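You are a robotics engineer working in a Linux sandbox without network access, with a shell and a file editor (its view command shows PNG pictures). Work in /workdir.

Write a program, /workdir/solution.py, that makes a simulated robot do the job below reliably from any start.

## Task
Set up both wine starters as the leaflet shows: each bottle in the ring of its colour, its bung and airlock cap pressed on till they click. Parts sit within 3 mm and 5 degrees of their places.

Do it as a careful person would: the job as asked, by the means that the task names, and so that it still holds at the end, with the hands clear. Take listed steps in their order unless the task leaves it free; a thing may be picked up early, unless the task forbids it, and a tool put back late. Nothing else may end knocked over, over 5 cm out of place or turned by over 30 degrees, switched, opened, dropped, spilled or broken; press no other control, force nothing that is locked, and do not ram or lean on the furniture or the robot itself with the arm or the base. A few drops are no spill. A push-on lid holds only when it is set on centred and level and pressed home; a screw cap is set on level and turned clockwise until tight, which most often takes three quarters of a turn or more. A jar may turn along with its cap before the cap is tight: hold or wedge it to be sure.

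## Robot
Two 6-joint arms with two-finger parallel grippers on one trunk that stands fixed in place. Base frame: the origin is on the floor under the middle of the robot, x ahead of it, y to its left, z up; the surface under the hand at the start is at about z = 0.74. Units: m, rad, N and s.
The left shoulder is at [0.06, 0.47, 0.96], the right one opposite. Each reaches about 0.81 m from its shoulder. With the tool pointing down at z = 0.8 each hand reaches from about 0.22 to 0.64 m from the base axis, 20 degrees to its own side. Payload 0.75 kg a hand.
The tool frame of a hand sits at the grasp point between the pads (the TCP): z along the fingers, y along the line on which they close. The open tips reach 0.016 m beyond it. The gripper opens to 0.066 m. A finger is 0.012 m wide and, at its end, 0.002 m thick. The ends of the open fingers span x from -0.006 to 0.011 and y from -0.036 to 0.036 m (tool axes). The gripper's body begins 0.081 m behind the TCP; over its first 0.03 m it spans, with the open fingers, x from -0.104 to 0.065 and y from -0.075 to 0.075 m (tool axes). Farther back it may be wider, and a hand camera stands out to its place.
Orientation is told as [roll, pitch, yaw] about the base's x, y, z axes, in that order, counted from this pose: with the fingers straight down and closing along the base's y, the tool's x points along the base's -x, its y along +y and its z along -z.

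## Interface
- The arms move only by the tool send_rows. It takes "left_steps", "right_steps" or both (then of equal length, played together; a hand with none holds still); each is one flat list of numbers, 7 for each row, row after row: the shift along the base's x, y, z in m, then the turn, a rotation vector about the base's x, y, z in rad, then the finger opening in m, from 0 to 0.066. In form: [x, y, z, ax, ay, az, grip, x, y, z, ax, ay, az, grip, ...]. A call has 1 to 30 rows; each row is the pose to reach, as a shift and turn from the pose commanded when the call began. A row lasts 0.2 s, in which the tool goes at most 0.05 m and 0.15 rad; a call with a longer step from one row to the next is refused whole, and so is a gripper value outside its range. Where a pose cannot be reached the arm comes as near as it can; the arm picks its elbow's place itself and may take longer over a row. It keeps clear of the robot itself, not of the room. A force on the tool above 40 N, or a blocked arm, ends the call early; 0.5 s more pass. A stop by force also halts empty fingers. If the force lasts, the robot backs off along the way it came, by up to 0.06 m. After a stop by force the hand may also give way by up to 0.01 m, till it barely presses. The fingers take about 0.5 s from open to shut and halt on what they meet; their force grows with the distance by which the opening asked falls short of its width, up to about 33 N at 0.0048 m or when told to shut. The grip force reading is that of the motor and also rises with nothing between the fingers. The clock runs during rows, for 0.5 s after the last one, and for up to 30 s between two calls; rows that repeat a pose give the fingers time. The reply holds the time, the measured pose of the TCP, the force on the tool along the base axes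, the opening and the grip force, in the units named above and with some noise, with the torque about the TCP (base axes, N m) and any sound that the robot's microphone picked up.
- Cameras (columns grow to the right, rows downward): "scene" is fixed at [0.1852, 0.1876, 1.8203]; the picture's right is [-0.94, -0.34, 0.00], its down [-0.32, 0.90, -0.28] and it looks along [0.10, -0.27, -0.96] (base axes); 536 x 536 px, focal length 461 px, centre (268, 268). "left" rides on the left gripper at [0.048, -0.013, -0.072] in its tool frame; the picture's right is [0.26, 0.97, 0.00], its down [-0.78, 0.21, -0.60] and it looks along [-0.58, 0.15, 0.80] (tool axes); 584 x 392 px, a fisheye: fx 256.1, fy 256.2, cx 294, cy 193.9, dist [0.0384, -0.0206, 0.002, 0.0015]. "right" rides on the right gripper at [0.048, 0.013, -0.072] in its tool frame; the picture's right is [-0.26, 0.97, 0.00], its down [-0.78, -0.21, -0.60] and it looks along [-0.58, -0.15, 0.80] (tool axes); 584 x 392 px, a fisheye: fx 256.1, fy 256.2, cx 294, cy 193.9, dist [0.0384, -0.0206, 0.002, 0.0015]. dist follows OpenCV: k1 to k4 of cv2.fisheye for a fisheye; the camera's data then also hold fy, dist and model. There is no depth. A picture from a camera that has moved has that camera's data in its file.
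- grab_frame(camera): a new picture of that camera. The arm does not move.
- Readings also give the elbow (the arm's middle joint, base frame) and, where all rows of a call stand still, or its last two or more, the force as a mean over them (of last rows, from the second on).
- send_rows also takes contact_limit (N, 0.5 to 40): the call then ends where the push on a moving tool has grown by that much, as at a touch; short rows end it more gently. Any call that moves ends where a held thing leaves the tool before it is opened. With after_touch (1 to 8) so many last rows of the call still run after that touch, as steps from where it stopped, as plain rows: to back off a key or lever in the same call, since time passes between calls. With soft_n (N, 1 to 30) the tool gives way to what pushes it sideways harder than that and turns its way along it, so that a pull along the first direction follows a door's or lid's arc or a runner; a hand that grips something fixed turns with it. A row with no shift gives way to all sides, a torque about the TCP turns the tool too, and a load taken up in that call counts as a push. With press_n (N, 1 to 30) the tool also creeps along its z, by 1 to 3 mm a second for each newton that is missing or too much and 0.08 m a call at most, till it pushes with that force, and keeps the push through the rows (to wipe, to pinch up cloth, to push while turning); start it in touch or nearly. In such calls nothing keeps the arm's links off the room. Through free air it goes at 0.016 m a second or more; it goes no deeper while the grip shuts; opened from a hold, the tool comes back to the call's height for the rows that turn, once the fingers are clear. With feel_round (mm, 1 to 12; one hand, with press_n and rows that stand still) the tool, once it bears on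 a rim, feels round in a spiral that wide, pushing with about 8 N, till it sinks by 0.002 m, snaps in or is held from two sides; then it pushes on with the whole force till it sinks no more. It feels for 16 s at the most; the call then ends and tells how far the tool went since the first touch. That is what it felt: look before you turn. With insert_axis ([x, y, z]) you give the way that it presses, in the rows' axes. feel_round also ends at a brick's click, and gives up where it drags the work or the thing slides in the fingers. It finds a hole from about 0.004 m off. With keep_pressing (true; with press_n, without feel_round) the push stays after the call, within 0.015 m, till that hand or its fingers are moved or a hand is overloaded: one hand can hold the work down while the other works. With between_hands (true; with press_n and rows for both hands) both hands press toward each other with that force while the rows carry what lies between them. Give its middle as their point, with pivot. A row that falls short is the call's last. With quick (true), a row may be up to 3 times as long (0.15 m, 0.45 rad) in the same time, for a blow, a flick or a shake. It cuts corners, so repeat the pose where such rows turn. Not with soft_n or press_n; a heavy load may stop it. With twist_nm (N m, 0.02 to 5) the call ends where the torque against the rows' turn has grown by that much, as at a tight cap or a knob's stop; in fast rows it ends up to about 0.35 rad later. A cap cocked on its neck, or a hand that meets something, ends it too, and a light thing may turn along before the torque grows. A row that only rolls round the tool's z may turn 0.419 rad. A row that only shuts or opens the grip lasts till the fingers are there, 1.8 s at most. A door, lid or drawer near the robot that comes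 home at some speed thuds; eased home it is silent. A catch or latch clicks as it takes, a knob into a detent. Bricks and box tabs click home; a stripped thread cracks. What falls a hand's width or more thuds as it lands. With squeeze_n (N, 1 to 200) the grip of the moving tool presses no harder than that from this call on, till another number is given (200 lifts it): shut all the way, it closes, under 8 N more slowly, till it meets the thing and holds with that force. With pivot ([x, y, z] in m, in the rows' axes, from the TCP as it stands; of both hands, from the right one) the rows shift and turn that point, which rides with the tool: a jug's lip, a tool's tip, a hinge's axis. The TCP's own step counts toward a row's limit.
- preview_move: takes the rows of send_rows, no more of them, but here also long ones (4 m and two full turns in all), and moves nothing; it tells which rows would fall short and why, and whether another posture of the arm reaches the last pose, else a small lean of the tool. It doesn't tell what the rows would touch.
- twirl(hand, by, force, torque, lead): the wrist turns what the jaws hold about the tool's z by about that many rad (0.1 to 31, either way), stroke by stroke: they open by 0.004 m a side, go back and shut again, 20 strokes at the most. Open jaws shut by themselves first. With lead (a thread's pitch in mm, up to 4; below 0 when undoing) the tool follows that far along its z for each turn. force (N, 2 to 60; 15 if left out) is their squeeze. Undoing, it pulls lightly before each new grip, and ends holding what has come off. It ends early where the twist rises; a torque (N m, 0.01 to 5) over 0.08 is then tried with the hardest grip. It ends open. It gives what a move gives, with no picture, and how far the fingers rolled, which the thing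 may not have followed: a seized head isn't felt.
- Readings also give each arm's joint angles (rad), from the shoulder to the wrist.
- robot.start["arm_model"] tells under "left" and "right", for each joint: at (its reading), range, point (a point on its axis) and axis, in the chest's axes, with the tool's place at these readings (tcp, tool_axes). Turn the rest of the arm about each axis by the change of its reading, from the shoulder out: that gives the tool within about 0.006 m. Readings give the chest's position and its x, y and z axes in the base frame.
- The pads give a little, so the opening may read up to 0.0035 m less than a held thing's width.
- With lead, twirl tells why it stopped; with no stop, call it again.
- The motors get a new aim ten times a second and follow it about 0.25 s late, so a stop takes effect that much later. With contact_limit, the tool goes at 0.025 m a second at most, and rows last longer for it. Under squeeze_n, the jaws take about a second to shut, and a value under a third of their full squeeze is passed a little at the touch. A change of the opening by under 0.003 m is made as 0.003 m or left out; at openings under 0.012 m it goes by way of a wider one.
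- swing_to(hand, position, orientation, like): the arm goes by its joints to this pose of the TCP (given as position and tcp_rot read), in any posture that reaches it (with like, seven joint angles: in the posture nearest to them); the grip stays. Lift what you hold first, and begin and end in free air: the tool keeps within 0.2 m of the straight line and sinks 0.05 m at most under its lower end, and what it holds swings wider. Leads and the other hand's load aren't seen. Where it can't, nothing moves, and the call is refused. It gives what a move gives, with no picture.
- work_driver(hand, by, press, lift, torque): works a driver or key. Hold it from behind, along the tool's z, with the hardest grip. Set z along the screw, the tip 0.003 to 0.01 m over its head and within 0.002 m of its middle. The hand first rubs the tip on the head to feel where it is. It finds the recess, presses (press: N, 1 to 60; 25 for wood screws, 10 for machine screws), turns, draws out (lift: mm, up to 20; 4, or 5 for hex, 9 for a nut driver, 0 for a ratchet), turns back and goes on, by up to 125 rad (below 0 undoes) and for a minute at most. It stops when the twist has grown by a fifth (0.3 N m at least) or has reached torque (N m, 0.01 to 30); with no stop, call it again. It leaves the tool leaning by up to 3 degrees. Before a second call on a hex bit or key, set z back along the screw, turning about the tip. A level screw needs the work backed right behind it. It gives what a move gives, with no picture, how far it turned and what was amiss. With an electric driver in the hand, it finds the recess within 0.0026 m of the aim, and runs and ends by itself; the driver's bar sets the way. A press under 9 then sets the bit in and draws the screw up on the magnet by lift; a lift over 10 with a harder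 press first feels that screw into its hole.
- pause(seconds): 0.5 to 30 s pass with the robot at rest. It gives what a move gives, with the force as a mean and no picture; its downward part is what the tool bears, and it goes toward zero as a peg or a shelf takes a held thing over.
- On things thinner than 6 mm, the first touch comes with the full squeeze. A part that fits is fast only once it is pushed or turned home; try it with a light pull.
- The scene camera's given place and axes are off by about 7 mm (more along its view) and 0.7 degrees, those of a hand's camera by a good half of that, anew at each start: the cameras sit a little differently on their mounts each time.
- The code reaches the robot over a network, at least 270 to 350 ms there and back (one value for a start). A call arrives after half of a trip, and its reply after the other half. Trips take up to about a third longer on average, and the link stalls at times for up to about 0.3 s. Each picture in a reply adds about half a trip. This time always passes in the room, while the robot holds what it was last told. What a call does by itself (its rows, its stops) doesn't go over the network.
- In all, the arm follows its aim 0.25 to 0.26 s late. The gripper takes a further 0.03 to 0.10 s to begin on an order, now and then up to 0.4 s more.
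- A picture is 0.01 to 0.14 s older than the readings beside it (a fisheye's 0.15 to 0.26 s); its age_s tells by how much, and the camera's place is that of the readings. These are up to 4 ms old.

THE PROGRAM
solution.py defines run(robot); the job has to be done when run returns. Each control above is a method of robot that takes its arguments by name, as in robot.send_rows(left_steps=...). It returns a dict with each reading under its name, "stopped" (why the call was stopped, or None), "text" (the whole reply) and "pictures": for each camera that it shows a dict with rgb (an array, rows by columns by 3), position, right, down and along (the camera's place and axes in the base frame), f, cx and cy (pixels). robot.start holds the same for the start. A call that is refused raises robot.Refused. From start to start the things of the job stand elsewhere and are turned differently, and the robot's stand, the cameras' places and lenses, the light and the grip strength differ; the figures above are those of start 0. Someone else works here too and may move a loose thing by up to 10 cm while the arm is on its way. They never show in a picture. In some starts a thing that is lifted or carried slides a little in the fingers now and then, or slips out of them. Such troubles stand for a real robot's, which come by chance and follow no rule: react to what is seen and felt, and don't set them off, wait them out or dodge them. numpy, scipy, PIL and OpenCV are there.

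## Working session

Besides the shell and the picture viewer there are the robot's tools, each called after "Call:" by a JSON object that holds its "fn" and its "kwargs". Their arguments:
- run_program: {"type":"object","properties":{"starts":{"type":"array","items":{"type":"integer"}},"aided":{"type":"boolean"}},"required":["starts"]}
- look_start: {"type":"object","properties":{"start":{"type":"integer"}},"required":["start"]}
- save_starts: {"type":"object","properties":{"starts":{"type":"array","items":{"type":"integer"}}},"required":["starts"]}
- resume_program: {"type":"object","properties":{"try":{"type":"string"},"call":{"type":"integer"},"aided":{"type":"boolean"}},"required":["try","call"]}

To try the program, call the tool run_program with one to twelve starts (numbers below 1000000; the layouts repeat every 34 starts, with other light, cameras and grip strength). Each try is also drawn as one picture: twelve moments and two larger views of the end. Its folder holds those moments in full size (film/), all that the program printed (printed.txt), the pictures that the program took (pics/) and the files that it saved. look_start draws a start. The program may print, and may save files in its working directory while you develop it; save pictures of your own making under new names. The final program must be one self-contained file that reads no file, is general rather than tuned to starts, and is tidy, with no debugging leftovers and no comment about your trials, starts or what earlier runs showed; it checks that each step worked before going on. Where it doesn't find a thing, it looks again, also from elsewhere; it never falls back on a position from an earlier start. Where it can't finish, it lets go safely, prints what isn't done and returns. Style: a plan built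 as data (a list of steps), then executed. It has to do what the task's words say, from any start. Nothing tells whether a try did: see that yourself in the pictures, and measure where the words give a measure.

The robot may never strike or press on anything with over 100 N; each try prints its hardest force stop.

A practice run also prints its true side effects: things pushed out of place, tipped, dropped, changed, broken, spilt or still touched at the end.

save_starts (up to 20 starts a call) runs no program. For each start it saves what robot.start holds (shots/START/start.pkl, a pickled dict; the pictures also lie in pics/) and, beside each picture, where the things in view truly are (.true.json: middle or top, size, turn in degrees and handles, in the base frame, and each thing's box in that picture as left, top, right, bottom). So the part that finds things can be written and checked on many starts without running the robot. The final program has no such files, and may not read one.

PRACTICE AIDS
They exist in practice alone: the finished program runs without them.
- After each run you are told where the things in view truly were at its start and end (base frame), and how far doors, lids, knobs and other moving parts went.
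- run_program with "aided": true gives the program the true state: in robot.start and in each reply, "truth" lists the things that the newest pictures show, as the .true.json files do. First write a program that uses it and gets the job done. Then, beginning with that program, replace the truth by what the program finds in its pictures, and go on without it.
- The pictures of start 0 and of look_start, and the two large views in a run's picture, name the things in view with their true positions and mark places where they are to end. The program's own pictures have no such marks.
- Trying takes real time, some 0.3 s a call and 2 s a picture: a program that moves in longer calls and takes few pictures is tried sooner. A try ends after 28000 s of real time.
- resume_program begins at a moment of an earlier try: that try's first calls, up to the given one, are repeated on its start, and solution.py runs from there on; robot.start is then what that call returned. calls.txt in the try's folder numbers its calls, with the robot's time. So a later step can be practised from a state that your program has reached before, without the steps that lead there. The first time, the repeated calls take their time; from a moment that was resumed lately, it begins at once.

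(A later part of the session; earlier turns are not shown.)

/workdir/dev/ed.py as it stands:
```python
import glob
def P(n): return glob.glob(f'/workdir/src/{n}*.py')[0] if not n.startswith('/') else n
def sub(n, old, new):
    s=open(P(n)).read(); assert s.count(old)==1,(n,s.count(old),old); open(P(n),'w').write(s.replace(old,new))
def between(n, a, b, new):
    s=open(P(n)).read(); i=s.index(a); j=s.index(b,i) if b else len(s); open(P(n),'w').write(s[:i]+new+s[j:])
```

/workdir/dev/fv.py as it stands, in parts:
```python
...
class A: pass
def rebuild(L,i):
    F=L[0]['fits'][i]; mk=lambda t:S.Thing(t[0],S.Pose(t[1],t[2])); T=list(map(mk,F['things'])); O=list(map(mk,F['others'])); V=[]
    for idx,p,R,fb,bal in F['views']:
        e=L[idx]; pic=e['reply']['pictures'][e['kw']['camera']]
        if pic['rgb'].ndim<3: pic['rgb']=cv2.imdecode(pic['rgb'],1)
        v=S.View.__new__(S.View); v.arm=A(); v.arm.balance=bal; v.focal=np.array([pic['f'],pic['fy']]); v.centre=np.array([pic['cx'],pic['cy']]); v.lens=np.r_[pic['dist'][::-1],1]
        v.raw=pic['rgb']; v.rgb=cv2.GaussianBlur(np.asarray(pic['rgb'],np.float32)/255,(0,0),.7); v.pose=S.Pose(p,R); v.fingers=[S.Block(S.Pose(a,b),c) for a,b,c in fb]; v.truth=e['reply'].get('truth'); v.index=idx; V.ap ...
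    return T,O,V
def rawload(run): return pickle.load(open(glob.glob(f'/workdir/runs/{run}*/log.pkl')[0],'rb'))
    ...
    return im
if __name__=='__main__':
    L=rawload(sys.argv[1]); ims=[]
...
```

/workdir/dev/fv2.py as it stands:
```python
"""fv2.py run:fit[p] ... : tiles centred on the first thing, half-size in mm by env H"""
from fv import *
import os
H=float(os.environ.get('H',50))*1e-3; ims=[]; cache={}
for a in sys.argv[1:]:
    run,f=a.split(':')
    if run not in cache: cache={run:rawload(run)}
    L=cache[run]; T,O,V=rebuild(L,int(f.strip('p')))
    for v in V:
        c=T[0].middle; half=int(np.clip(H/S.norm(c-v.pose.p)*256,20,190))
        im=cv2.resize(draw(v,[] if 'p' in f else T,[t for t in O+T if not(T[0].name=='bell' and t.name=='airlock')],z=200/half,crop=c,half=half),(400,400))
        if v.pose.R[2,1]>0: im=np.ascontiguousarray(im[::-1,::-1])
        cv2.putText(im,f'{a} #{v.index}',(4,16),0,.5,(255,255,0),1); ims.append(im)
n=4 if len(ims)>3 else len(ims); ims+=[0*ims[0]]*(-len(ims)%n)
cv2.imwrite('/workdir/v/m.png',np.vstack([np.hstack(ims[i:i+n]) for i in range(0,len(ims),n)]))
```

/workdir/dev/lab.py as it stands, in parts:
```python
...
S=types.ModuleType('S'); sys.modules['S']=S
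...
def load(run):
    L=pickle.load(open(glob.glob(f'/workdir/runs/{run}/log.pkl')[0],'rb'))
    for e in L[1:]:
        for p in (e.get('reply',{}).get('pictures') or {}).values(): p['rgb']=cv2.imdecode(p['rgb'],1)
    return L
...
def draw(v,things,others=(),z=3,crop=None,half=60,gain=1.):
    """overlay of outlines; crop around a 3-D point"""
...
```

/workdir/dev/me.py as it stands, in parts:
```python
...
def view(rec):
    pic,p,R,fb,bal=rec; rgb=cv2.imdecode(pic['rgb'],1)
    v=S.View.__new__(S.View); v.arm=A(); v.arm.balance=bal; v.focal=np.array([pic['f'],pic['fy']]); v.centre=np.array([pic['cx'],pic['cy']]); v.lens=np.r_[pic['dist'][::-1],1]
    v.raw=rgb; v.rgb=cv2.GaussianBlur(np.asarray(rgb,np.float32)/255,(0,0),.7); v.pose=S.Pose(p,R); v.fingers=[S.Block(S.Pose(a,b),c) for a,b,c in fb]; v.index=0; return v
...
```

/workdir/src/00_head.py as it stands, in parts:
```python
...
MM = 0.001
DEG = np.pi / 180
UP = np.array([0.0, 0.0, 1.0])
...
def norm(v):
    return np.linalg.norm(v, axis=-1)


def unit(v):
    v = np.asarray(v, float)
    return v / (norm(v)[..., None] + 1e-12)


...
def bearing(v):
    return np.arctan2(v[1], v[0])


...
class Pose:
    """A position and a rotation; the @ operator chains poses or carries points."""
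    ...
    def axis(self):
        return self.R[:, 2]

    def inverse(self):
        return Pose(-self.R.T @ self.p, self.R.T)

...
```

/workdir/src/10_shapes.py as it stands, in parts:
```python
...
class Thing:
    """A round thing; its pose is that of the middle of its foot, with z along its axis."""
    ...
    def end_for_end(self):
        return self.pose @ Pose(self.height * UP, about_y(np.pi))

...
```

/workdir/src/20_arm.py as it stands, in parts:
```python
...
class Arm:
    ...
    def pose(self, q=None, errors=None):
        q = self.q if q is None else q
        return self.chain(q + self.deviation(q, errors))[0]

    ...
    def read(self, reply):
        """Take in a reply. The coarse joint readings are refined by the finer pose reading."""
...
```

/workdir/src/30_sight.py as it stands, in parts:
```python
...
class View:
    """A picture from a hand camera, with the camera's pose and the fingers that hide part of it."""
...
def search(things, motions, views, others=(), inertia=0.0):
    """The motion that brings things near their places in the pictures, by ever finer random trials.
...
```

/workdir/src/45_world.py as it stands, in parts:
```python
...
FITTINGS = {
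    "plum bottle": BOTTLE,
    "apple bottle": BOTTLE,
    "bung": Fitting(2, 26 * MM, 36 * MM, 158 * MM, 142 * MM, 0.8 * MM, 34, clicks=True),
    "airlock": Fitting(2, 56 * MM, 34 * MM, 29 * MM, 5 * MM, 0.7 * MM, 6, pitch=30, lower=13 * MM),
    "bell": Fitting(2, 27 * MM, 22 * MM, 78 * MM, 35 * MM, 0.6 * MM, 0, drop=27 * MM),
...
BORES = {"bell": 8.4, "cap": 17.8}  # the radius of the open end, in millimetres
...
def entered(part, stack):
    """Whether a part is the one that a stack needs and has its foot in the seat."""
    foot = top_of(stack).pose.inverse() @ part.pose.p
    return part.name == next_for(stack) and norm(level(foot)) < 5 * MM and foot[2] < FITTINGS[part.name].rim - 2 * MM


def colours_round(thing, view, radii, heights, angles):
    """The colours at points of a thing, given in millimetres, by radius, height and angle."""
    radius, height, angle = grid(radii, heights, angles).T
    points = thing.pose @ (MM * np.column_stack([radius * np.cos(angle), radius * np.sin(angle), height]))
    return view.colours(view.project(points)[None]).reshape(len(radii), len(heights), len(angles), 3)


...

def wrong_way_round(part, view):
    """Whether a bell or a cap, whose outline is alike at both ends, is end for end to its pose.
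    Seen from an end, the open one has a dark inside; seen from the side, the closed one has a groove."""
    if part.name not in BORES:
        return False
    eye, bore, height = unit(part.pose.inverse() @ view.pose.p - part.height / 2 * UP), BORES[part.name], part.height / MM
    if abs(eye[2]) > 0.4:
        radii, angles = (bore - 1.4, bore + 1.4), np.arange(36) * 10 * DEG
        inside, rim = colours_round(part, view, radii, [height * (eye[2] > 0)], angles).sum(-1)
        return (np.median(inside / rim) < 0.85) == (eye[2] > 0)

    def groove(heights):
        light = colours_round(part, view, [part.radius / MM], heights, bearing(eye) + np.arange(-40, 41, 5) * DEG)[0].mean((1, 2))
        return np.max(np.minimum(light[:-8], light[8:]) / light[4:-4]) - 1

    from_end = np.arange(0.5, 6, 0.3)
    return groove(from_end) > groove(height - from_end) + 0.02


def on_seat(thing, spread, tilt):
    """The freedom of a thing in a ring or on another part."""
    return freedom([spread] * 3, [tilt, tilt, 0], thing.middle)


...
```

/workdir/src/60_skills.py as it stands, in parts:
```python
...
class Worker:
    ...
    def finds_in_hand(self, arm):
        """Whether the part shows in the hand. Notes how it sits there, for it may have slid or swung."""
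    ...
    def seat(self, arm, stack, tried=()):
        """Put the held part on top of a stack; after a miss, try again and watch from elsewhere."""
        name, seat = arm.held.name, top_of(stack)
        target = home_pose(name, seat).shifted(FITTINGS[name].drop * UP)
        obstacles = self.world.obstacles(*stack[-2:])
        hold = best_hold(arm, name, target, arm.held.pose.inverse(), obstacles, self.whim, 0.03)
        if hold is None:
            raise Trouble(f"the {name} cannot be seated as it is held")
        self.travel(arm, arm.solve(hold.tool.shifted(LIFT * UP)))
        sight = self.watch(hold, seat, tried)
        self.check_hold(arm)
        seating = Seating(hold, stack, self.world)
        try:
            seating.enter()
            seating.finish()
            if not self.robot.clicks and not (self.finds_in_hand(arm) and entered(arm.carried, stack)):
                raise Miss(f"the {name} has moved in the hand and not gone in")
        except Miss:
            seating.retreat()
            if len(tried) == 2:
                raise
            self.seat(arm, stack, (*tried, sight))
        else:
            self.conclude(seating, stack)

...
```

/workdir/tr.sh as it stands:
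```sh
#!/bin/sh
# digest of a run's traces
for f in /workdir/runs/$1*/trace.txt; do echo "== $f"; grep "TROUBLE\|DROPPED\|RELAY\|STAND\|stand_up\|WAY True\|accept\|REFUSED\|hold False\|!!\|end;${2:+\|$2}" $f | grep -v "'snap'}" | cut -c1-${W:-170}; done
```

```bash
cd /workdir; W=150 ./tr.sh 028 'TURN\|PREPARED\|WAY\|retreat\|PICK\|PHOTO' | grep -v "accept\|PICK.*bottle\|PICK airlock" | sed 's/  */ /g' | awk '{ if ($0 ~ /PHOTO/) printf "%s:%s ", $4,$6; else print }' | cut -c1-260
```

```text
== /workdir/runs/028_start22/trace.txt
cap:0 cap:1 cap:2 [68 132s] TURN cap 4.8 [ 314. -140. 761.5] [1. 0. 0.]
[68 132s] PICK cap right cost 3.4 pitch 55 [ 392.1 -196.7 738. ]
cap:11 cap:12 cap:13 cap:14 [111 215s] TURN FAILED cap ValueError('min() iterable argument is empty')
bell:15 bell:16 bell:17 bell:18 [182 366s] TURN bell 4.6 [560. -95.4 751. ] [-0. -1. 0.]
[182 366s] PICK bell right cost 2.5 pitch 55 [ 572.8 -190.3 738.7]
bell:24 bell:25 [217 437s] TURN FAILED bell ValueError('min() iterable argument is empty')
[268 534s] TURN bung 4.5 [ 370.5 -179.5 751.6] [0.7 0.7 0.4]
[268 534s] PICK bung right cost 3.6 pitch 55 [279.1 198.6 740.1]
[300 608s] TURN FAILED bung ValueError('min() iterable argument is empty')
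[351 705s] PREPARED
[510 988s] PICK bung left cost 0.6 pitch 35 [256. 325.9 740.3]
[563 1096s] PICK bung right cost 2.8 pitch 65 [ 368.2 -179.4 750.5]
[751 1440s] PICK bell right cost 0.4 pitch 35 [ 405.1 -319.6 740.4]
[758 1454s] WAY False bell fit 120 tilt 0 true 0
[805 1536s] move cost 6.9 RELAY to [ 260. -185.4 751. ] z0.0
[805 1536s] PICK bell right cost 2.5 pitch 115 [ 561.2 -123.7 749.8]
[812 1575s] WAY True bell fit 131 tilt 90 true 90
[818 1592s] PICK bell right cost 1.3 pitch 55 [560.8 -94.9 753.8]
[826 1610s] WAY True bell fit 134 tilt 87 true 90
[832 1627s] move cost 8.4 RELAY to [ 260. -185.4 751. ] z0.0
[832 1627s] PICK bell right cost 3.4 pitch 115 [ 560.7 -123.5 751.5]
[840 1672s] WAY True bell fit 137 tilt 91 true 90
[846 1688s] PICK bell right cost 1.5 pitch 55 [560.8 -94.9 753.2]
[854 1706s] WAY False bell fit 140 tilt 86 true 90
[899 1781s] retreat
[911 1797s] TROUBLE in measure : the bell and the airlock do not show as they should
[911 1797s] retreat
[924 1815s] TROUBLE in measure : the bell and the airlock do not show as they should
[924 1815s] retreat
[935 1850s] !! {'right hand out of reach, approached as far as the arm can': "row 1 (row 1: the arm would meet the robot's body; short by 0.003 m a
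[936 1851s] TROUBLE in step : the right arm was out of reach
[1034 2056s] PICK bell right cost 1.9 pitch 35 [230.7 -44.3 739.5]
[1042 2076s] WAY False bell fit 160 tilt 0 true 0
[1071 2121s] TROUBLE in measure : the bell and the airlock do not show as they should
[1071 2121s] retreat
[1104 2184s] PICK cap right cost 1.1 pitch 35 [ 632.4 -215.7 740.5]
[1111 2198s] WAY False cap fit 177 tilt 2 true 0
[1164 2280s] PICK cap right cost 2.8 pitch 65 [ 313.6 -129.3 760.7]
[1172 2312s] WAY False cap fit 187 tilt 90 true 90
[1226 2404s] end; cpu 258
== /workdir/runs/028_start24/trace.txt
cap:0 cap:1 [63 141s] TURN cap 4.9 [260. 16. 761.5] [-0. -1. 0.]
[63 141s] PICK cap right cost 1.7 pitch 44 [ 273.1 -141.7 739.3]
cap:7 cap:8 cap:9 cap:10 cap:11 [116 284s] TURN cap 16.1 [230. -50. 752.] [ 0. 0. -1.]
[116 284s] PICK cap left cost 7.5 pitch 130 [263. 17.3 761.3]
cap:17 cap:18 bell:19 bell:20 bell:21 [171 418s] TURN bell 4.4 [ 320. -154.5 751. ] [0. 1. 0.]
[171 418s] PICK bell left cost 2.3 pitch 55 [315.6 -59.7 741.2]
bell:27 bell:28 bell:29 [211 524s] TURN bell 8.5 [230. 40. 769.1] [ 0. 0. -1.]
[211 524s] PICK bell right cost 4.2 pitch 130 [ 321.8 -159.1 753.4]
[222 553s] !! {'stopped': 'stopped in row 8 (right hand): the force on the tool passed its limit at 46 N (the readings are from after the stop); th
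[224 557s] !! {'stopped': 'stopped in row 8 (right hand): the force on the tool passed its limit at 44 N (the readings are from after the stop); th
[225 558s] TURN FAILED bell Overload('the right arm was stopped in row 8 (right hand): the force on the tool passed its limit at 44 N (the readings ar
[277 660s] TURN bung 0.9 [320. -63.4 751.6] [0. 0.9 0.4]
[277 660s] PICK bung left cost 0.3 pitch 35 [310.6 70.1 739.4]
[307 741s] TURN FAILED bung ValueError('min() iterable argument is empty')
[358 844s] PREPARED
[518 1139s] PICK bung left cost 0.3 pitch 35 [347.1 259.7 739.7]
[576 1242s] PICK bung left cost 0.5 pitch 35 [319.1 -64.4 749.7]
[774 1580s] PICK bell right cost 0.6 pitch 55 [ 378.3 -391.5 739.9]
[781 1601s] WAY False bell fit 102 tilt 1 true 0
[830 1682s] retreat
[862 1730s] retreat
[867 1742s] hold False pad-on-part h40.3 r6.0 tilt1.0 gap22.1 true [10.2 -1.9 15. ] tilt 8
[867 1742s] TROUBLE in seat : the bell is not in the hand as it should be
[870 1748s] hold False pad-on-part h40.3 r6.0 tilt1.0 gap22.1 true [10.5 -2.2 14.9] tilt 8
[939 1899s] PICK bell left cost 1.5 pitch 55 [322.9 117.4 751.4]
[947 1913s] WAY False bell fit 133 tilt 87 true 90
[991 1985s] retreat
[1022 2038s] retreat
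[1023 2042s] TROUBLE in seat : the bell cannot be seated as it is held
[1026 2049s] hold False pad-on-part h43.1 r8.0 tilt19.9 gap21.8 true [ 0. -7.6 16.6] tilt 5
[1093 2191s] PICK bell right cost 2.2 pitch 65 [ 322.6 -158.3 750.3]
[1102 2226s] WAY False bell fit 156 tilt 83 true 89
[1162 2336s] move cost 4.0 RELAY to [320. -4.5 751. ] z0.0
[1162 2336s] PICK bell left cost 1.1 pitch 78 [441.4 219.5 750.7]
[1169 2356s] WAY False bell fit 167 tilt 89 true 89
[1197 2423s] PICK bell left cost 2.2 pitch 55 [321.3 -5.3 752.6]
[1205 2446s] WAY False bell fit 173 tilt 86 true 89
[1259 2549s] PICK cap left cost 1.3 pitch 35 [229.2 -52.6 739.8]
[1268 2568s] WAY True cap fit 187 tilt 1 true 180
[1269 2572s] PICK cap right cost 1.5 pitch 44 [ 323.8 -285.6 739.7]
[1279 2624s] WAY False cap fit 189 tilt 1 true 0
[1330 2716s] move cost 5.3 RELAY to [290. 16. 761.5] z0.0
[1330 2716s] PICK cap left cost 1.5 pitch 130 [229.1 -53.3 751.5]
[1340 2759s] WAY False cap fit 199 tilt 179 true 180
[1363 2811s] PICK cap right cost 0.7 pitch 65 [290.5 14.9 762. ]
[1371 2830s] WAY False cap fit 204 tilt 91 true 90
[1426 2929s] end; cpu 242
== /workdir/runs/028_start28/trace.txt
cap:0 cap:1 [63 127s] TURN cap 4.0 [ 560. -134. 761.5] [-0. -1. 0.]
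[63 127s] PICK cap right cost 1.8 pitch 44 [ 234.3 -256.7 739.5]
[98 225s] TROUBLE in find_again : the cap is not where it was
[102 231s] TROUBLE in find_again : the cap is not where it was
cap:9 cap:10 cap:11 cap:12 cap:13 [122 258s] TURN cap 7.7 [ 260. -140. 752.] [ 0. 0. -1.]
[122 258s] PICK cap right cost 3.4 pitch 145 [ 556.5 -165. 750. ]
cap:19 cap:20 [170 364s] TROUBLE in find_again : the bell is not where it was
[174 371s] TROUBLE in find_again : the bell is not where it was
[178 377s] TROUBLE in find_again : the bell is not where it was
bell:24 [185 399s] TURN bell 3.1 [ 560. -125.4 751. ] [-0. -1. 0.]
[185 399s] PICK bell right cost 0.7 pitch 55 [ 324.3 -209.5 750. ]
[192 450s] TROUBLE in find_again : the bell is not where it was
[192 450s] TURN FAILED bell Trouble('the bell is not where it was')
[243 546s] TURN bung 0.8 [500. -3.4 751.6] [0. 0.9 0.4]
[243 546s] PICK bung left cost 0.3 pitch 35 [543.1 104.3 739.1]
[271 616s] TURN FAILED bung ValueError('min() iterable argument is empty')
[323 717s] PREPARED
[484 996s] PICK bung left cost 0.5 pitch 35 [499.6 -1.6 751.1]
[545 1101s] PICK bung left cost 0.3 pitch 35 [442.4 235.1 738.6]
[727 1397s] PICK bell right cost 0.4 pitch 35 [ 389.2 -368. 740. ]
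[735 1413s] WAY False bell fit 96 tilt 0 true 0
[778 1488s] PICK bell right cost 0.4 pitch 35 [ 259.1 -191.7 740.1]
[787 1507s] WAY False bell fit 107 tilt 0 true 0
[838 1597s] PICK cap right cost 1.4 pitch 35 [ 493.7 -413.5 739.6]
[845 1611s] WAY False cap fit 118 tilt 2 true 0
[898 1697s] PICK cap right cost 1.2 pitch 35 [ 261.5 -137.5 740.7]
[905 1710s] WAY True cap fit 128 tilt 1 true 180
[906 1714s] move cost 7.2 RELAY to [500. -26. 761.5] z0.0
[906 1714s] PICK cap right cost 1.9 pitch 145 [ 260.7 -138.1 750.8]
[916 1765s] WAY False cap fit 130 tilt 179 true 180
[939 1818s] PICK cap left cost 1.7 pitch 55 [500.6 -24.9 760.5]
[947 1837s] WAY False cap fit 135 tilt 91 true 90
[1001 1935s] end; cpu 223
== /workdir/runs/028_start30/trace.txt
cap:0 cap:1 [63 126s] TURN cap 7.8 [530. -44. 761.5] [-0. -1. 0.]
[63 126s] PICK cap right cost 5.4 pitch 44 [ 232. -257.4 739.4]
cap:7 cap:8 cap:9 [109 242s] TURN FAILED cap ValueError('min() iterable argument is empty')
bell:10 bell:11 bell:12 bell:13 [180 387s] TURN bell 3.5 [ 530. -215.4 751. ] [-0. -1. 0.]
[180 387s] PICK bell right cost 1.3 pitch 55 [ 508.5 -122. 740.8]
bell:22 bell:23 bell:24 bell:25 [224 472s] TURN FAILED bell ValueError('min() iterable argument is empty')
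[276 573s] TURN bung 0.6 [400.5 60.5 751.6] [0.7 0.7 0.4]
[276 573s] PICK bung left cost 0.3 pitch 35 [326.3 34.5 739.7]
[303 643s] TURN FAILED bung ValueError('min() iterable argument is empty')
[354 740s] PREPARED
[513 1021s] PICK bung left cost 0.4 pitch 35 [401.5 59.1 748.3]
[570 1116s] PICK bung left cost 0.3 pitch 35 [368.2 172.1 739.5]
[740 1404s] PICK bell right cost 0.4 pitch 35 [ 304.3 -344.9 739.6]
[747 1417s] WAY False bell fit 96 tilt 0 true 0
[793 1498s] PICK bell right cost 3.6 pitch 65 [ 531.4 -243.5 748.7]
[801 1541s] WAY True bell fit 107 tilt 87 true 90
[808 1558s] PICK bell right cost 1.9 pitch 55 [ 530.2 -213.5 754.7]
[815 1570s] WAY False bell fit 110 tilt 86 true 90
[856 1642s] hold False pad-on-part h29.1 r1.6 tilt0.1 gap22.1 true [-3.1 -5.1 1.6] tilt 2
[856 1642s] retreat
[892 1707s] PICK cap right cost 1.3 pitch 35 [ 363.3 -397.9 739.9]
[900 1724s] WAY False cap fit 132 tilt 1 true 0
[946 1799s] move cost 8.1 RELAY to [315.8 65.8 761.5] z0.0
[946 1799s] PICK cap right cost 0.6 pitch 115 [526.8 -55.9 762. ]
[954 1822s] WAY True cap fit 142 tilt 88 true 90
[955 1826s] PICK cap right cost 0.7 pitch 55 [526.8 -42.7 761.3]
[963 1842s] WAY False cap fit 144 tilt 91 true 90
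[1022 1947s] end; cpu 186
```

```bash
cd /workdir/dev; cat > ww.py <<'E'
"""dataset for wrong_way_round"""
from fv import *
import re
D=[]
for f in sorted(glob.glob('/workdir/runs/02[78]*/trace.txt')):
    run=f.split('/')[3]; L=None; ax={}
    for l in open(f):
        m=re.search(r'TURN (\w+) \S+ \[.*?\] \[(.*?)\]',l)
        if m and abs(float(m.group(2).split()[2]))<.5: ax[m.group(1)]=np.array(m.group(2).split(),float)
        m=re.search(r'PHOTO (\w+) fit (\d+)',l) or re.search(r'WAY \w+ (\w+) fit (\d+) tilt \d+ true (\d+)',l)
        if m:
            L=L or rawload(run); T,O,V=rebuild(L,int(m.group(2))); t=T[0]; v=V[0]
            c=[x for x in v.truth if x['name']==('airlock '+t.name) and S.norm(np.array(x['centre'])-t.middle)<.03]
            if not c: continue
            tilt=c[0]['tilt']; true=S.UP if tilt<20 else -S.UP if tilt>160 else ax.get(t.name)
            if true is None: continue
            if t.pose.axis@true<0: t.pose=t.end_for_end()
            D.append(dict(run=run,fit=int(m.group(2)),name=t.name,pose=(t.pose.p,t.pose.R),agree=t.pose.axis@true,raw=cv2.imencode('.png',v.raw)[1],v=dict(focal=v.focal,centre=v.centre,lens=v.lens,p=v.pose.p,R=v.pose.R,bal=v.arm.balance)))
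pickle.dump(D,open('ww.pkl','wb')); print(len(D))
E
python3 ww.py; cat > w2.py <<'E'
from fv import *
def data():
    for d in pickle.load(open('ww.pkl','rb')):
        v=S.View.__new__(S.View); v.arm=A(); x=d['v']; v.arm.balance=x['bal']; v.focal=x['focal']; v.centre=x['centre']; v.lens=x['lens']; v.pose=S.Pose(x['p'],x['R']); v.fingers=[]
        v.raw=cv2.imdecode(d['raw'],1); v.rgb=cv2.GaussianBlur(np.asarray(v.raw,np.float32)/255,(0,0),.7); t=S.Thing(d['name'],S.Pose(*d['pose']))
        yield d,t,v,S.unit(t.pose.inverse()@v.pose.p-t.height/2*S.UP)[2]
if __name__=='__main__':
    ims=[]
    for d,t,v,ez in sorted(data(),key=lambda x:x[3]):
        if t.name!=sys.argv[1] or (t.pose.axis[2]>.9 and ez>.36): continue
        c=t.middle; half=int(.028/S.norm(c-v.pose.p)*256); im=cv2.resize(draw(v,[],z=100/half,crop=c,half=half,gain=1.2),(200,200))
        if v.pose.R[2,1]>0: im=np.ascontiguousarray(im[::-1,::-1])
        r=S.wrong_way_round(t,v),S.wrong_way_round(S.Thing(t.name,t.end_for_end()),v)
        cv2.putText(im,f"{d['run'][-2:]}:{d['fit']} e{ez:.2f} {int(r[0])}{int(r[1])} a{d['agree']:.1f}",(2,14),0,.45,(255,255,0),1); ims.append(im)
    n=8; ims+=[0*ims[0]]*(-len(ims)%n); cv2.imwrite(f'/workdir/v/{sys.argv[1]}.png',np.vstack([np.hstack(ims[i:i+n]) for i in range(0,len(ims),n)]))
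E
python3 w2.py bell; python3 w2.py cap
```

```text
111
```

View /workdir/v/bell.png

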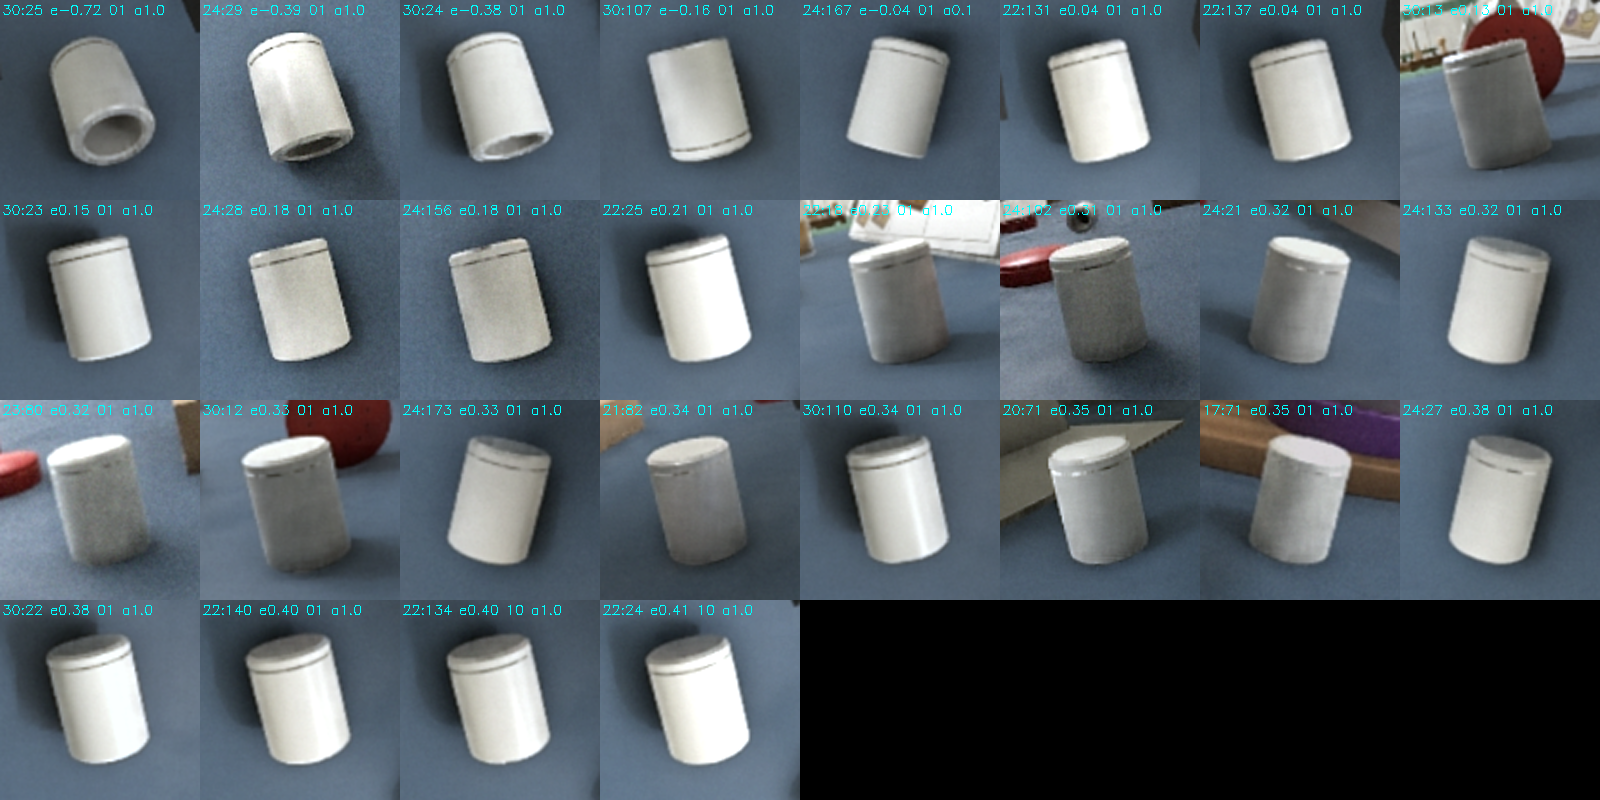

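View /workdir/v/cap.png

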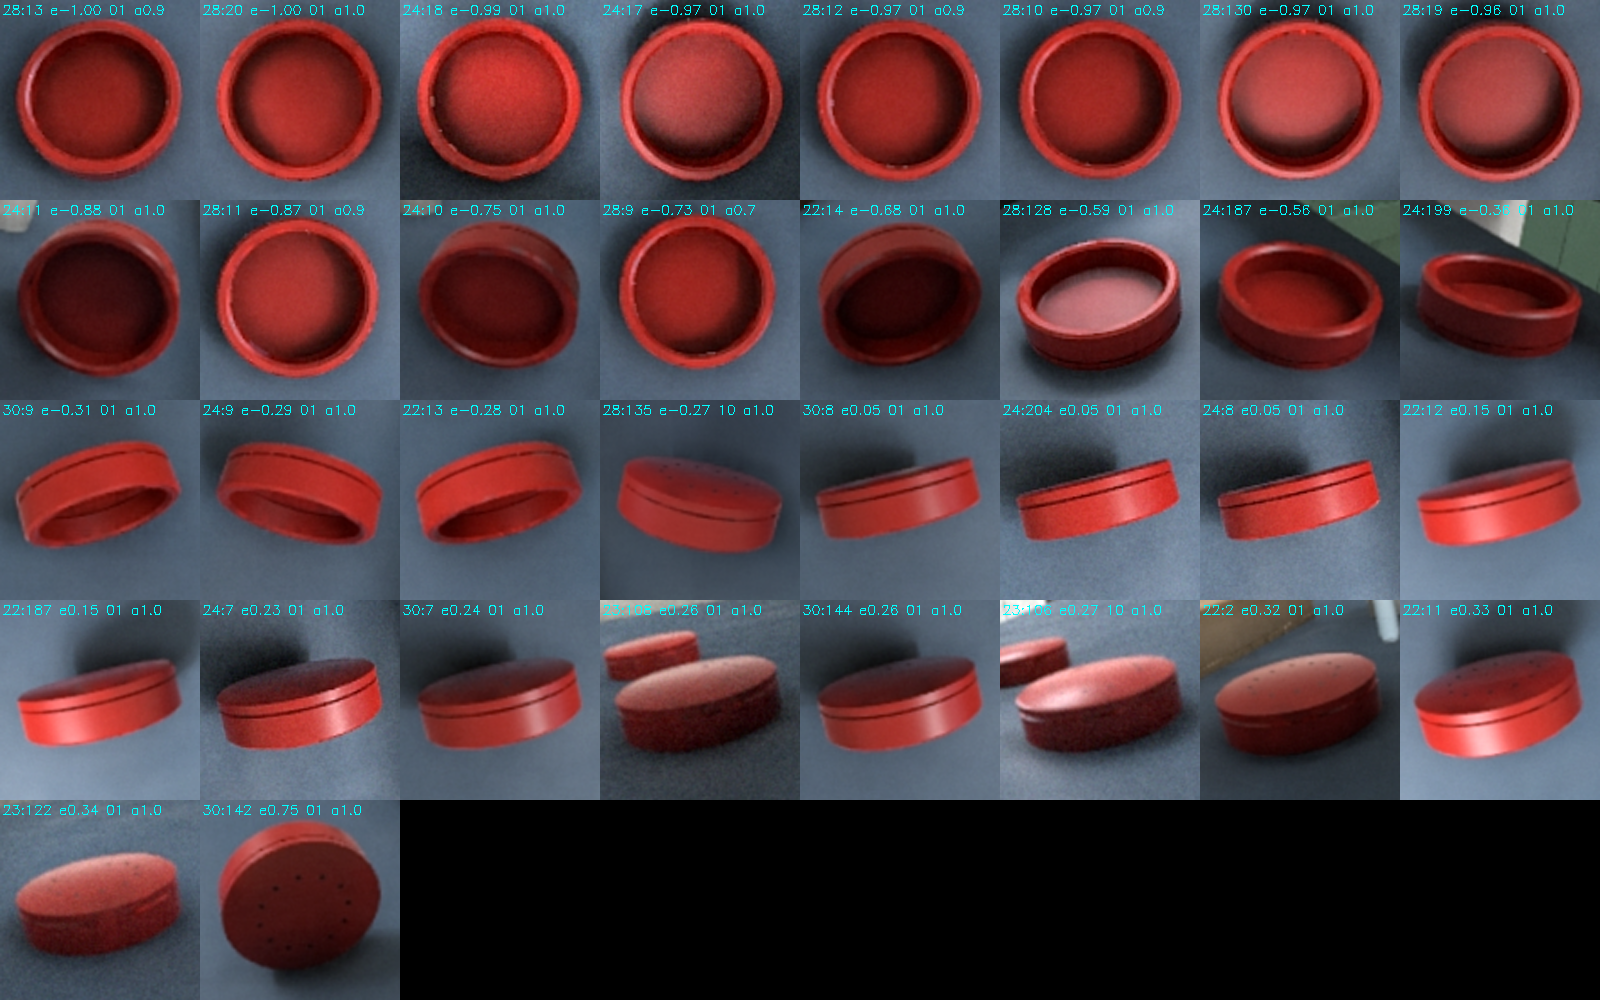

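```bash
cd /workdir/dev; cat > w3.py <<'E'
from w2 import *
def stats(part,view):
    eye,bore,height=S.unit(part.pose.inverse()@view.pose.p-part.height/2*S.UP),S.BORES[part.name],part.height/S.MM
    ang=S.bearing(eye)+np.pi+np.arange(-110,111,10)*S.DEG
    inside,rim=S.colours_round(part,view,(bore-1.6,bore+1.3),[height*(eye[2]>0)],ang).sum(-1)
    def groove(h):
        light=S.colours_round(part,view,[part.radius/S.MM],h,S.bearing(eye)+np.arange(-40,41,5)*S.DEG)[0].mean((1,2))
        return np.max(np.minimum(light[:-8],light[8:])-light[4:-4])
    fe=np.arange(.5,6,.3)
    return np.median(inside/rim),groove(height-fe)-groove(fe)
for name in('bell','cap'):
    print(name,' '.join(f"[{ez:.2f} {a:.2f} {b*100:.1f}]" for d,t,v,ez in sorted(data(),key=lambda x:x[3]) if t.name==name for a,b in [stats(t,v)]))
E
python3 w3.py
```

```text
bell [-0.72 0.87 1.0] [-0.39 1.22 18.6] [-0.38 1.35 8.4] [-0.16 1.08 12.3] [-0.04 1.10 10.8] [0.04 1.02 13.5] [0.04 1.06 12.1] [0.13 1.06 5.5] [0.15 1.10 15.2] [0.18 1.09 14.8] [0.18 1.01 11.1] [0.21 1.00 17.6] [0.23 1.11 5.1] [0.31 1.12 5.1] [0.32 1.12 1.1] [0.32 1.00 7.6] [0.32 1.12 6.0] [0.33 1.16 3.4] [0.33 1.01 7.0] [0.34 1.07 1.9] [0.34 1.01 14.5] [0.35 1.09 0.8] [0.35 1.12 1.8] [0.38 1.01 5.1] [0.38 0.92 11.9] [0.39 1.01 2.9] [0.40 1.02 15.7] [0.40 1.01 13.3] [0.41 1.01 15.1] [0.47 1.00 2.8] [0.48 1.07 5.7] [0.52 1.01 6.6] [0.60 1.00 2.7] [0.61 1.03 4.1] [0.61 1.00 5.6] [0.62 1.05 2.0] [0.62 1.01 4.3] [0.62 1.03 1.1] [0.63 1.02 3.4] [0.63 1.01 3.3] [0.64 1.00 5.4] [0.64 0.99 2.3] [0.64 1.02 1.8] [0.65 1.01 4.5] [0.65 1.02 3.1] [0.65 1.00 3.1] [0.65 1.04 2.3] [0.65 1.01 1.1] [0.80 1.00 2.0] [0.81 1.00 2.0] [0.85 1.02 0.8]
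cap [-1.00 0.31 0.2] [-1.00 0.48 -0.5] [-0.99 0.59 0.0] [-0.97 0.36 0.1] [-0.97 0.26 0.1] [-0.97 0.27 0.1] [-0.97 0.26 0.2] [-0.96 0.22 0.1] [-0.88 0.52 0.8] [-0.87 0.32 -0.6] [-0.75 0.51 1.3] [-0.73 0.55 -2.4] [-0.68 0.51 3.1] [-0.59 0.33 0.8] [-0.56 0.55 1.4] [-0.36 0.84 0.7] [-0.31 0.80 6.6] [-0.29 0.85 6.7] [-0.28 0.82 8.0] [-0.27 0.97 -4.8] [0.05 0.96 9.8] [0.05 1.00 14.7] [0.05 1.03 15.8] [0.15 1.05 13.5] [0.15 0.97 11.9] [0.23 0.98 15.2] [0.24 1.01 9.3] [0.26 1.01 0.5] [0.26 0.99 10.3] [0.27 1.05 -0.5] [0.32 0.99 1.4] [0.33 0.95 11.9] [0.34 1.00 0.8] [0.40 0.93 3.3] [0.43 1.00 0.8] [0.44 0.99 -0.7] [0.44 0.99 1.7] [0.46 0.96 1.1] [0.46 0.94 0.9] [0.47 0.97 3.7] [0.54 1.01 1.2] [0.54 0.98 1.0] [0.54 0.96 2.0] [0.54 1.08 0.8] [0.56 1.01 1.0] [0.56 0.97 4.7] [0.58 0.96 4.1] [0.59 1.01 1.4] [0.59 0.97 3.7] [0.59 1.09 2.4] [0.61 0.97 1.9] [0.62 0.96 3.2] [0.68 1.13 2.0] [0.68 0.97 4.2] [0.70 0.95 3.5] [0.75 1.01 1.5] [0.76 1.04 0.8] [0.77 1.12 -0.0] [0.80 1.05 -0.1] [0.81 0.99 -1.4]
```

```bash
cd /workdir/dev; python3 - <<'E'
from ed import *
between('45','def wrong_way_round(part, view):','def on_seat(','''def wrong_way_round(part, view):
    """Whether a bell or a cap, whose outline is alike at both ends, is end for end to its pose.
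    The open end has a dark inside, and the side has a groove near the closed end."""
    if part.name not in BORES:
        return False
    bore, height = BORES[part.name], part.height / MM
    eye = unit(part.pose.inverse() @ view.pose.p - part.height / 2 * UP)
    near_side, far_side = bearing(eye) + np.arange(-40, 41, 5) * DEG, bearing(eye) + np.arange(70, 291, 10) * DEG

    def groove(heights):
        light = colours_round(part, view, [part.radius / MM], heights, near_side)[0].mean((1, 2))
        return np.max(np.minimum(light[:-8], light[8:]) - light[4:-4])

    *inside, rim = colours_round(part, view, (bore - 1.6, bore - 4, bore + 1.3), [height * (eye[2] > 0)], far_side).sum(-1)
    hollow = max(0.86 - np.median(np.min(inside, axis=0) / rim), -0.04) * (abs(eye[2]) > 0.25)
    from_end = np.arange(0.5, 6, 0.3)
    return groove(from_end) - groove(height - from_end) + 0.7 * hollow * np.sign(eye[2]) > 0

''' + '\n')
sub('60','''            if not self.robot.clicks and not (self.finds_in_hand(arm) and entered(arm.carried, stack)):
''','''            pressed = FITTINGS[name].force and not self.robot.clicks
            if pressed and not (self.finds_in_hand(arm) and entered(arm.carried, stack)):
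''')
E
cat > w3.py <<'E'
from w2 import *
import inspect
src=open('/workdir/src/45_world.py').read(); src=src[src.index('def wrong_way_round'):src.index('def on_seat')].replace(' > 0\n\n','\n\n'); exec(src,S.__dict__)
for name in('bell','cap'):
    print(name,' '.join(f"[{ez:.2f} {-100*S.wrong_way_round(t,v):.1f}]" for d,t,v,ez in sorted(data(),key=lambda x:x[3]) if t.name==name))
E
python3 w3.py; cd ..; awk -F'[][ ]' '$2>=905 && $2<=937 || $2>=1060 && $2<=1075' runs/028_start22/trace.txt | cut -c1-200 | grep -v "step" | head -70;  awk -F'[][ ]' '$2>=211 && $2<=226' runs/028_start24/trace.txt | cut -c1-330 | grep -v "step"
```

```text
bell [-0.72 5.1] [-0.39 17.3] [-0.38 5.6] [-0.16 12.3] [-0.04 10.8] [0.04 13.5] [0.04 12.1] [0.13 5.5] [0.15 15.2] [0.18 14.8] [0.18 11.1] [0.21 17.6] [0.23 5.1] [0.31 7.9] [0.32 3.9] [0.32 10.4] [0.32 8.8] [0.33 6.2] [0.33 9.8] [0.34 4.7] [0.34 17.3] [0.35 3.6] [0.35 4.6] [0.38 7.9] [0.38 14.7] [0.39 5.7] [0.40 18.5] [0.40 16.1] [0.41 17.9] [0.47 5.6] [0.48 8.5] [0.52 9.4] [0.60 5.5] [0.61 6.9] [0.61 8.4] [0.62 4.8] [0.62 7.1] [0.62 3.9] [0.63 6.2] [0.63 6.1] [0.64 8.2] [0.64 5.1] [0.64 4.6] [0.65 7.3] [0.65 5.9] [0.65 5.9] [0.65 5.1] [0.65 3.9] [0.80 4.8] [0.81 4.8] [0.85 3.6]
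cap [-1.00 38.7] [-1.00 26.4] [-0.99 18.8] [-0.97 39.1] [-0.97 42.4] [-0.97 41.6] [-0.97 43.3] [-0.96 44.8] [-0.88 27.2] [-0.87 38.9] [-0.75 28.8] [-0.73 40.3] [-0.68 30.1] [-0.59 43.9] [-0.56 37.5] [-0.36 25.3] [-0.31 18.4] [-0.29 14.2] [-0.28 17.3] [-0.27 -7.6] [0.05 9.8] [0.05 14.7] [0.05 15.8] [0.15 13.5] [0.15 11.9] [0.23 15.2] [0.24 9.3] [0.26 3.3] [0.26 13.1] [0.27 2.3] [0.32 4.2] [0.33 14.7] [0.34 3.6] [0.40 3.9] [0.43 3.6] [0.44 2.1] [0.44 4.5] [0.46 3.9] [0.46 2.6] [0.47 6.5] [0.54 4.0] [0.54 3.8] [0.54 4.8] [0.54 3.6] [0.56 3.8] [0.56 7.5] [0.58 6.9] [0.59 4.2] [0.59 6.5] [0.59 5.2] [0.61 4.7] [0.62 6.0] [0.68 4.8] [0.68 7.0] [0.70 6.3] [0.75 4.3] [0.76 3.6] [0.77 2.8] [0.80 2.7] [0.81 1.4]
[907 1792s]     fit 153 bell:1.0/0.6 apple bottle:0.0/1.8 bung:0.0/1.0 airlock:1.5/1.5
[907 1792s]   measure [ -7.5  -0.4 104.9] ang2.5 pad-on-part h18.4 r10.0 tilt1.8 gap22.0 seat tilt0.8 offset [ 1.6 -2.9 -1.2]
[907 1792s]      bell TRUE [-8.  0. 70.] err [ 0.7 -1.  10.5]
[908 1796s]   before  [-0.8 -0.2 90.8] ang0.2
[911 1797s]     fit 154 bell:1.1/0.5 apple bottle:0.0/1.8 bung:0.0/1.0 airlock:1.0/1.7
[911 1797s] TROUBLE in measure : the bell and the airlock do not show as they should
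[911 1797s]   retreat
[912 1800s]   seat
[913 1803s]   watch
[917 1808s]     fit 155 bell:1.1
[917 1808s]   hold True pad-on-part h15.5 r10.7 tilt1.1 gap22.0 true [ -7.5  -1.5 -10.6] tilt 2
[917 1808s]   enter
[917 1808s]   before  [  0.4   0.6 110.6] ang1.8
[920 1810s]     fit 156 bell:1.1/0.5 apple bottle:0.0/2.2 bung:0.0/1.3 airlock:1.0/1.6
[920 1810s]   measure [-11.4  -3.3 117.6] ang1.8 pad-on-part h15.5 r10.8 tilt1.1 gap22.0 seat tilt1.0 offset [15.9 -7.8  0.9]
[920 1810s]      bell TRUE [-1. -1. 73.] err [-9.7 -3.4 20.2]
[921 1814s]   before  [-1.9  2.6 98.2] ang0.7
[924 1815s]     fit 157 bell:1.0/0.2 apple bottle:0.0/2.3 bung:0.0/1.2 airlock:0.7/0.7
[924 1815s] TROUBLE in measure : the bell and the airlock do not show as they should
[924 1815s]   retreat
[925 1818s] survey
[925 1818s]   withdraw
[926 1824s]   put_away
[928 1825s]   hold True pad-on-part h27.0 r4.9 tilt6.1 gap21.8 true [-0.4 -0.1  2.6] tilt 6
[928 1825s]   set_down
[934 1849s]   press
[935 1850s]    !! {'right hand out of reach, approached as far as the arm can': "row 1 (row 1: the arm would meet the robot's body; short by 0.003 m and 0.0 rad)"}
[936 1851s] survey
[936 1851s]   withdraw
[936 1851s]   put_away
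[1061 2108s]   watch
[1064 2114s]     fit 164 bell:1.8
[1064 2114s]   hold True pad-on-part h27.0 r1.0 tilt0.7 gap21.6 true [-2.5  0.4  1.7] tilt 1
[1064 2114s]   enter
[1064 2114s]   before  [ -0.    1.5 106.6] ang0.2
[1067 2116s]     fit 165 bell:0.7/0.7 apple bottle:0.0/1.9 bung:0.0/1.6 airlock:1.7/1.4
[1067 2116s]   measure [  1.    1.6 107.8] ang1.2 pad-on-part h28.3 r2.6 tilt1.1 gap21.6 seat tilt0.4 offset [-0.5 -4.8 -3.3]
[1067 2116s]      bell TRUE [ 2.  1. 83.] err [-0.5  0.4  0.3]
[1068 2119s]   before  [ 1.7  0.2 91.7] ang0.3
[1071 2121s]     fit 166 bell:0.1/1.1 apple bottle:0.0/2.2 bung:0.5/1.5 airlock:1.6/1.4
[1071 2121s] TROUBLE in measure : the bell and the airlock do not show as they should
[1071 2121s]   retreat
[1072 2124s]   seat
[1073 2129s]   watch
[211 524s]     fit 29 bell:1.8
[211 524s]   found [ 321.8 -159.1  753.4] tilt91.3
[211 524s] PHOTO bell fit 29 right 1
[211 524s] TURN bell 8.5 [230.   40.  769.1] [ 0.  0. -1.]
[211 524s] PICK bell right cost 4.2 pitch 130 [ 321.8 -159.1  753.4]
[218 545s]     fit 30 bell:1.5
[218 545s]   found [ 321.7 -158.5  748.7] tilt87.8
[221 550s]     fit 31 bell:1.3
[221 550s]   found [ 321.9 -157.7  747.2] tilt81.7
[222 553s]    !! {'stopped': 'stopped in row 8 (right hand): the force on the tool passed its limit at 46 N (the readings are from after the stop); the commanded pose is now the measured one', 'stopped in row 8 (right hand)': 'the force on the tool passed its limit at 46 N (th
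[224 557s]    !! {'stopped': 'stopped in row 8 (right hand): the force on the tool passed its limit at 44 N (the readings are from after the stop); the commanded pose is now the measured one', 'stopped in row 8 (right hand)': 'the force on the tool passed its limit at 44 N (th
[225 558s] TURN FAILED bell Overload('the right arm was stopped in row 8 (right hand): the force on the tool passed its limit at 44 N (the readings are from after the stop); the commanded pose is now the measured one')
[225 558s] survey
[225 558s]   withdraw
```

```bash
cd /workdir/dev; H=45 python3 fv2.py 028_start22:165p 028_start22:165 028_start22:166p 028_start22:166
```

```text
(no output)
```

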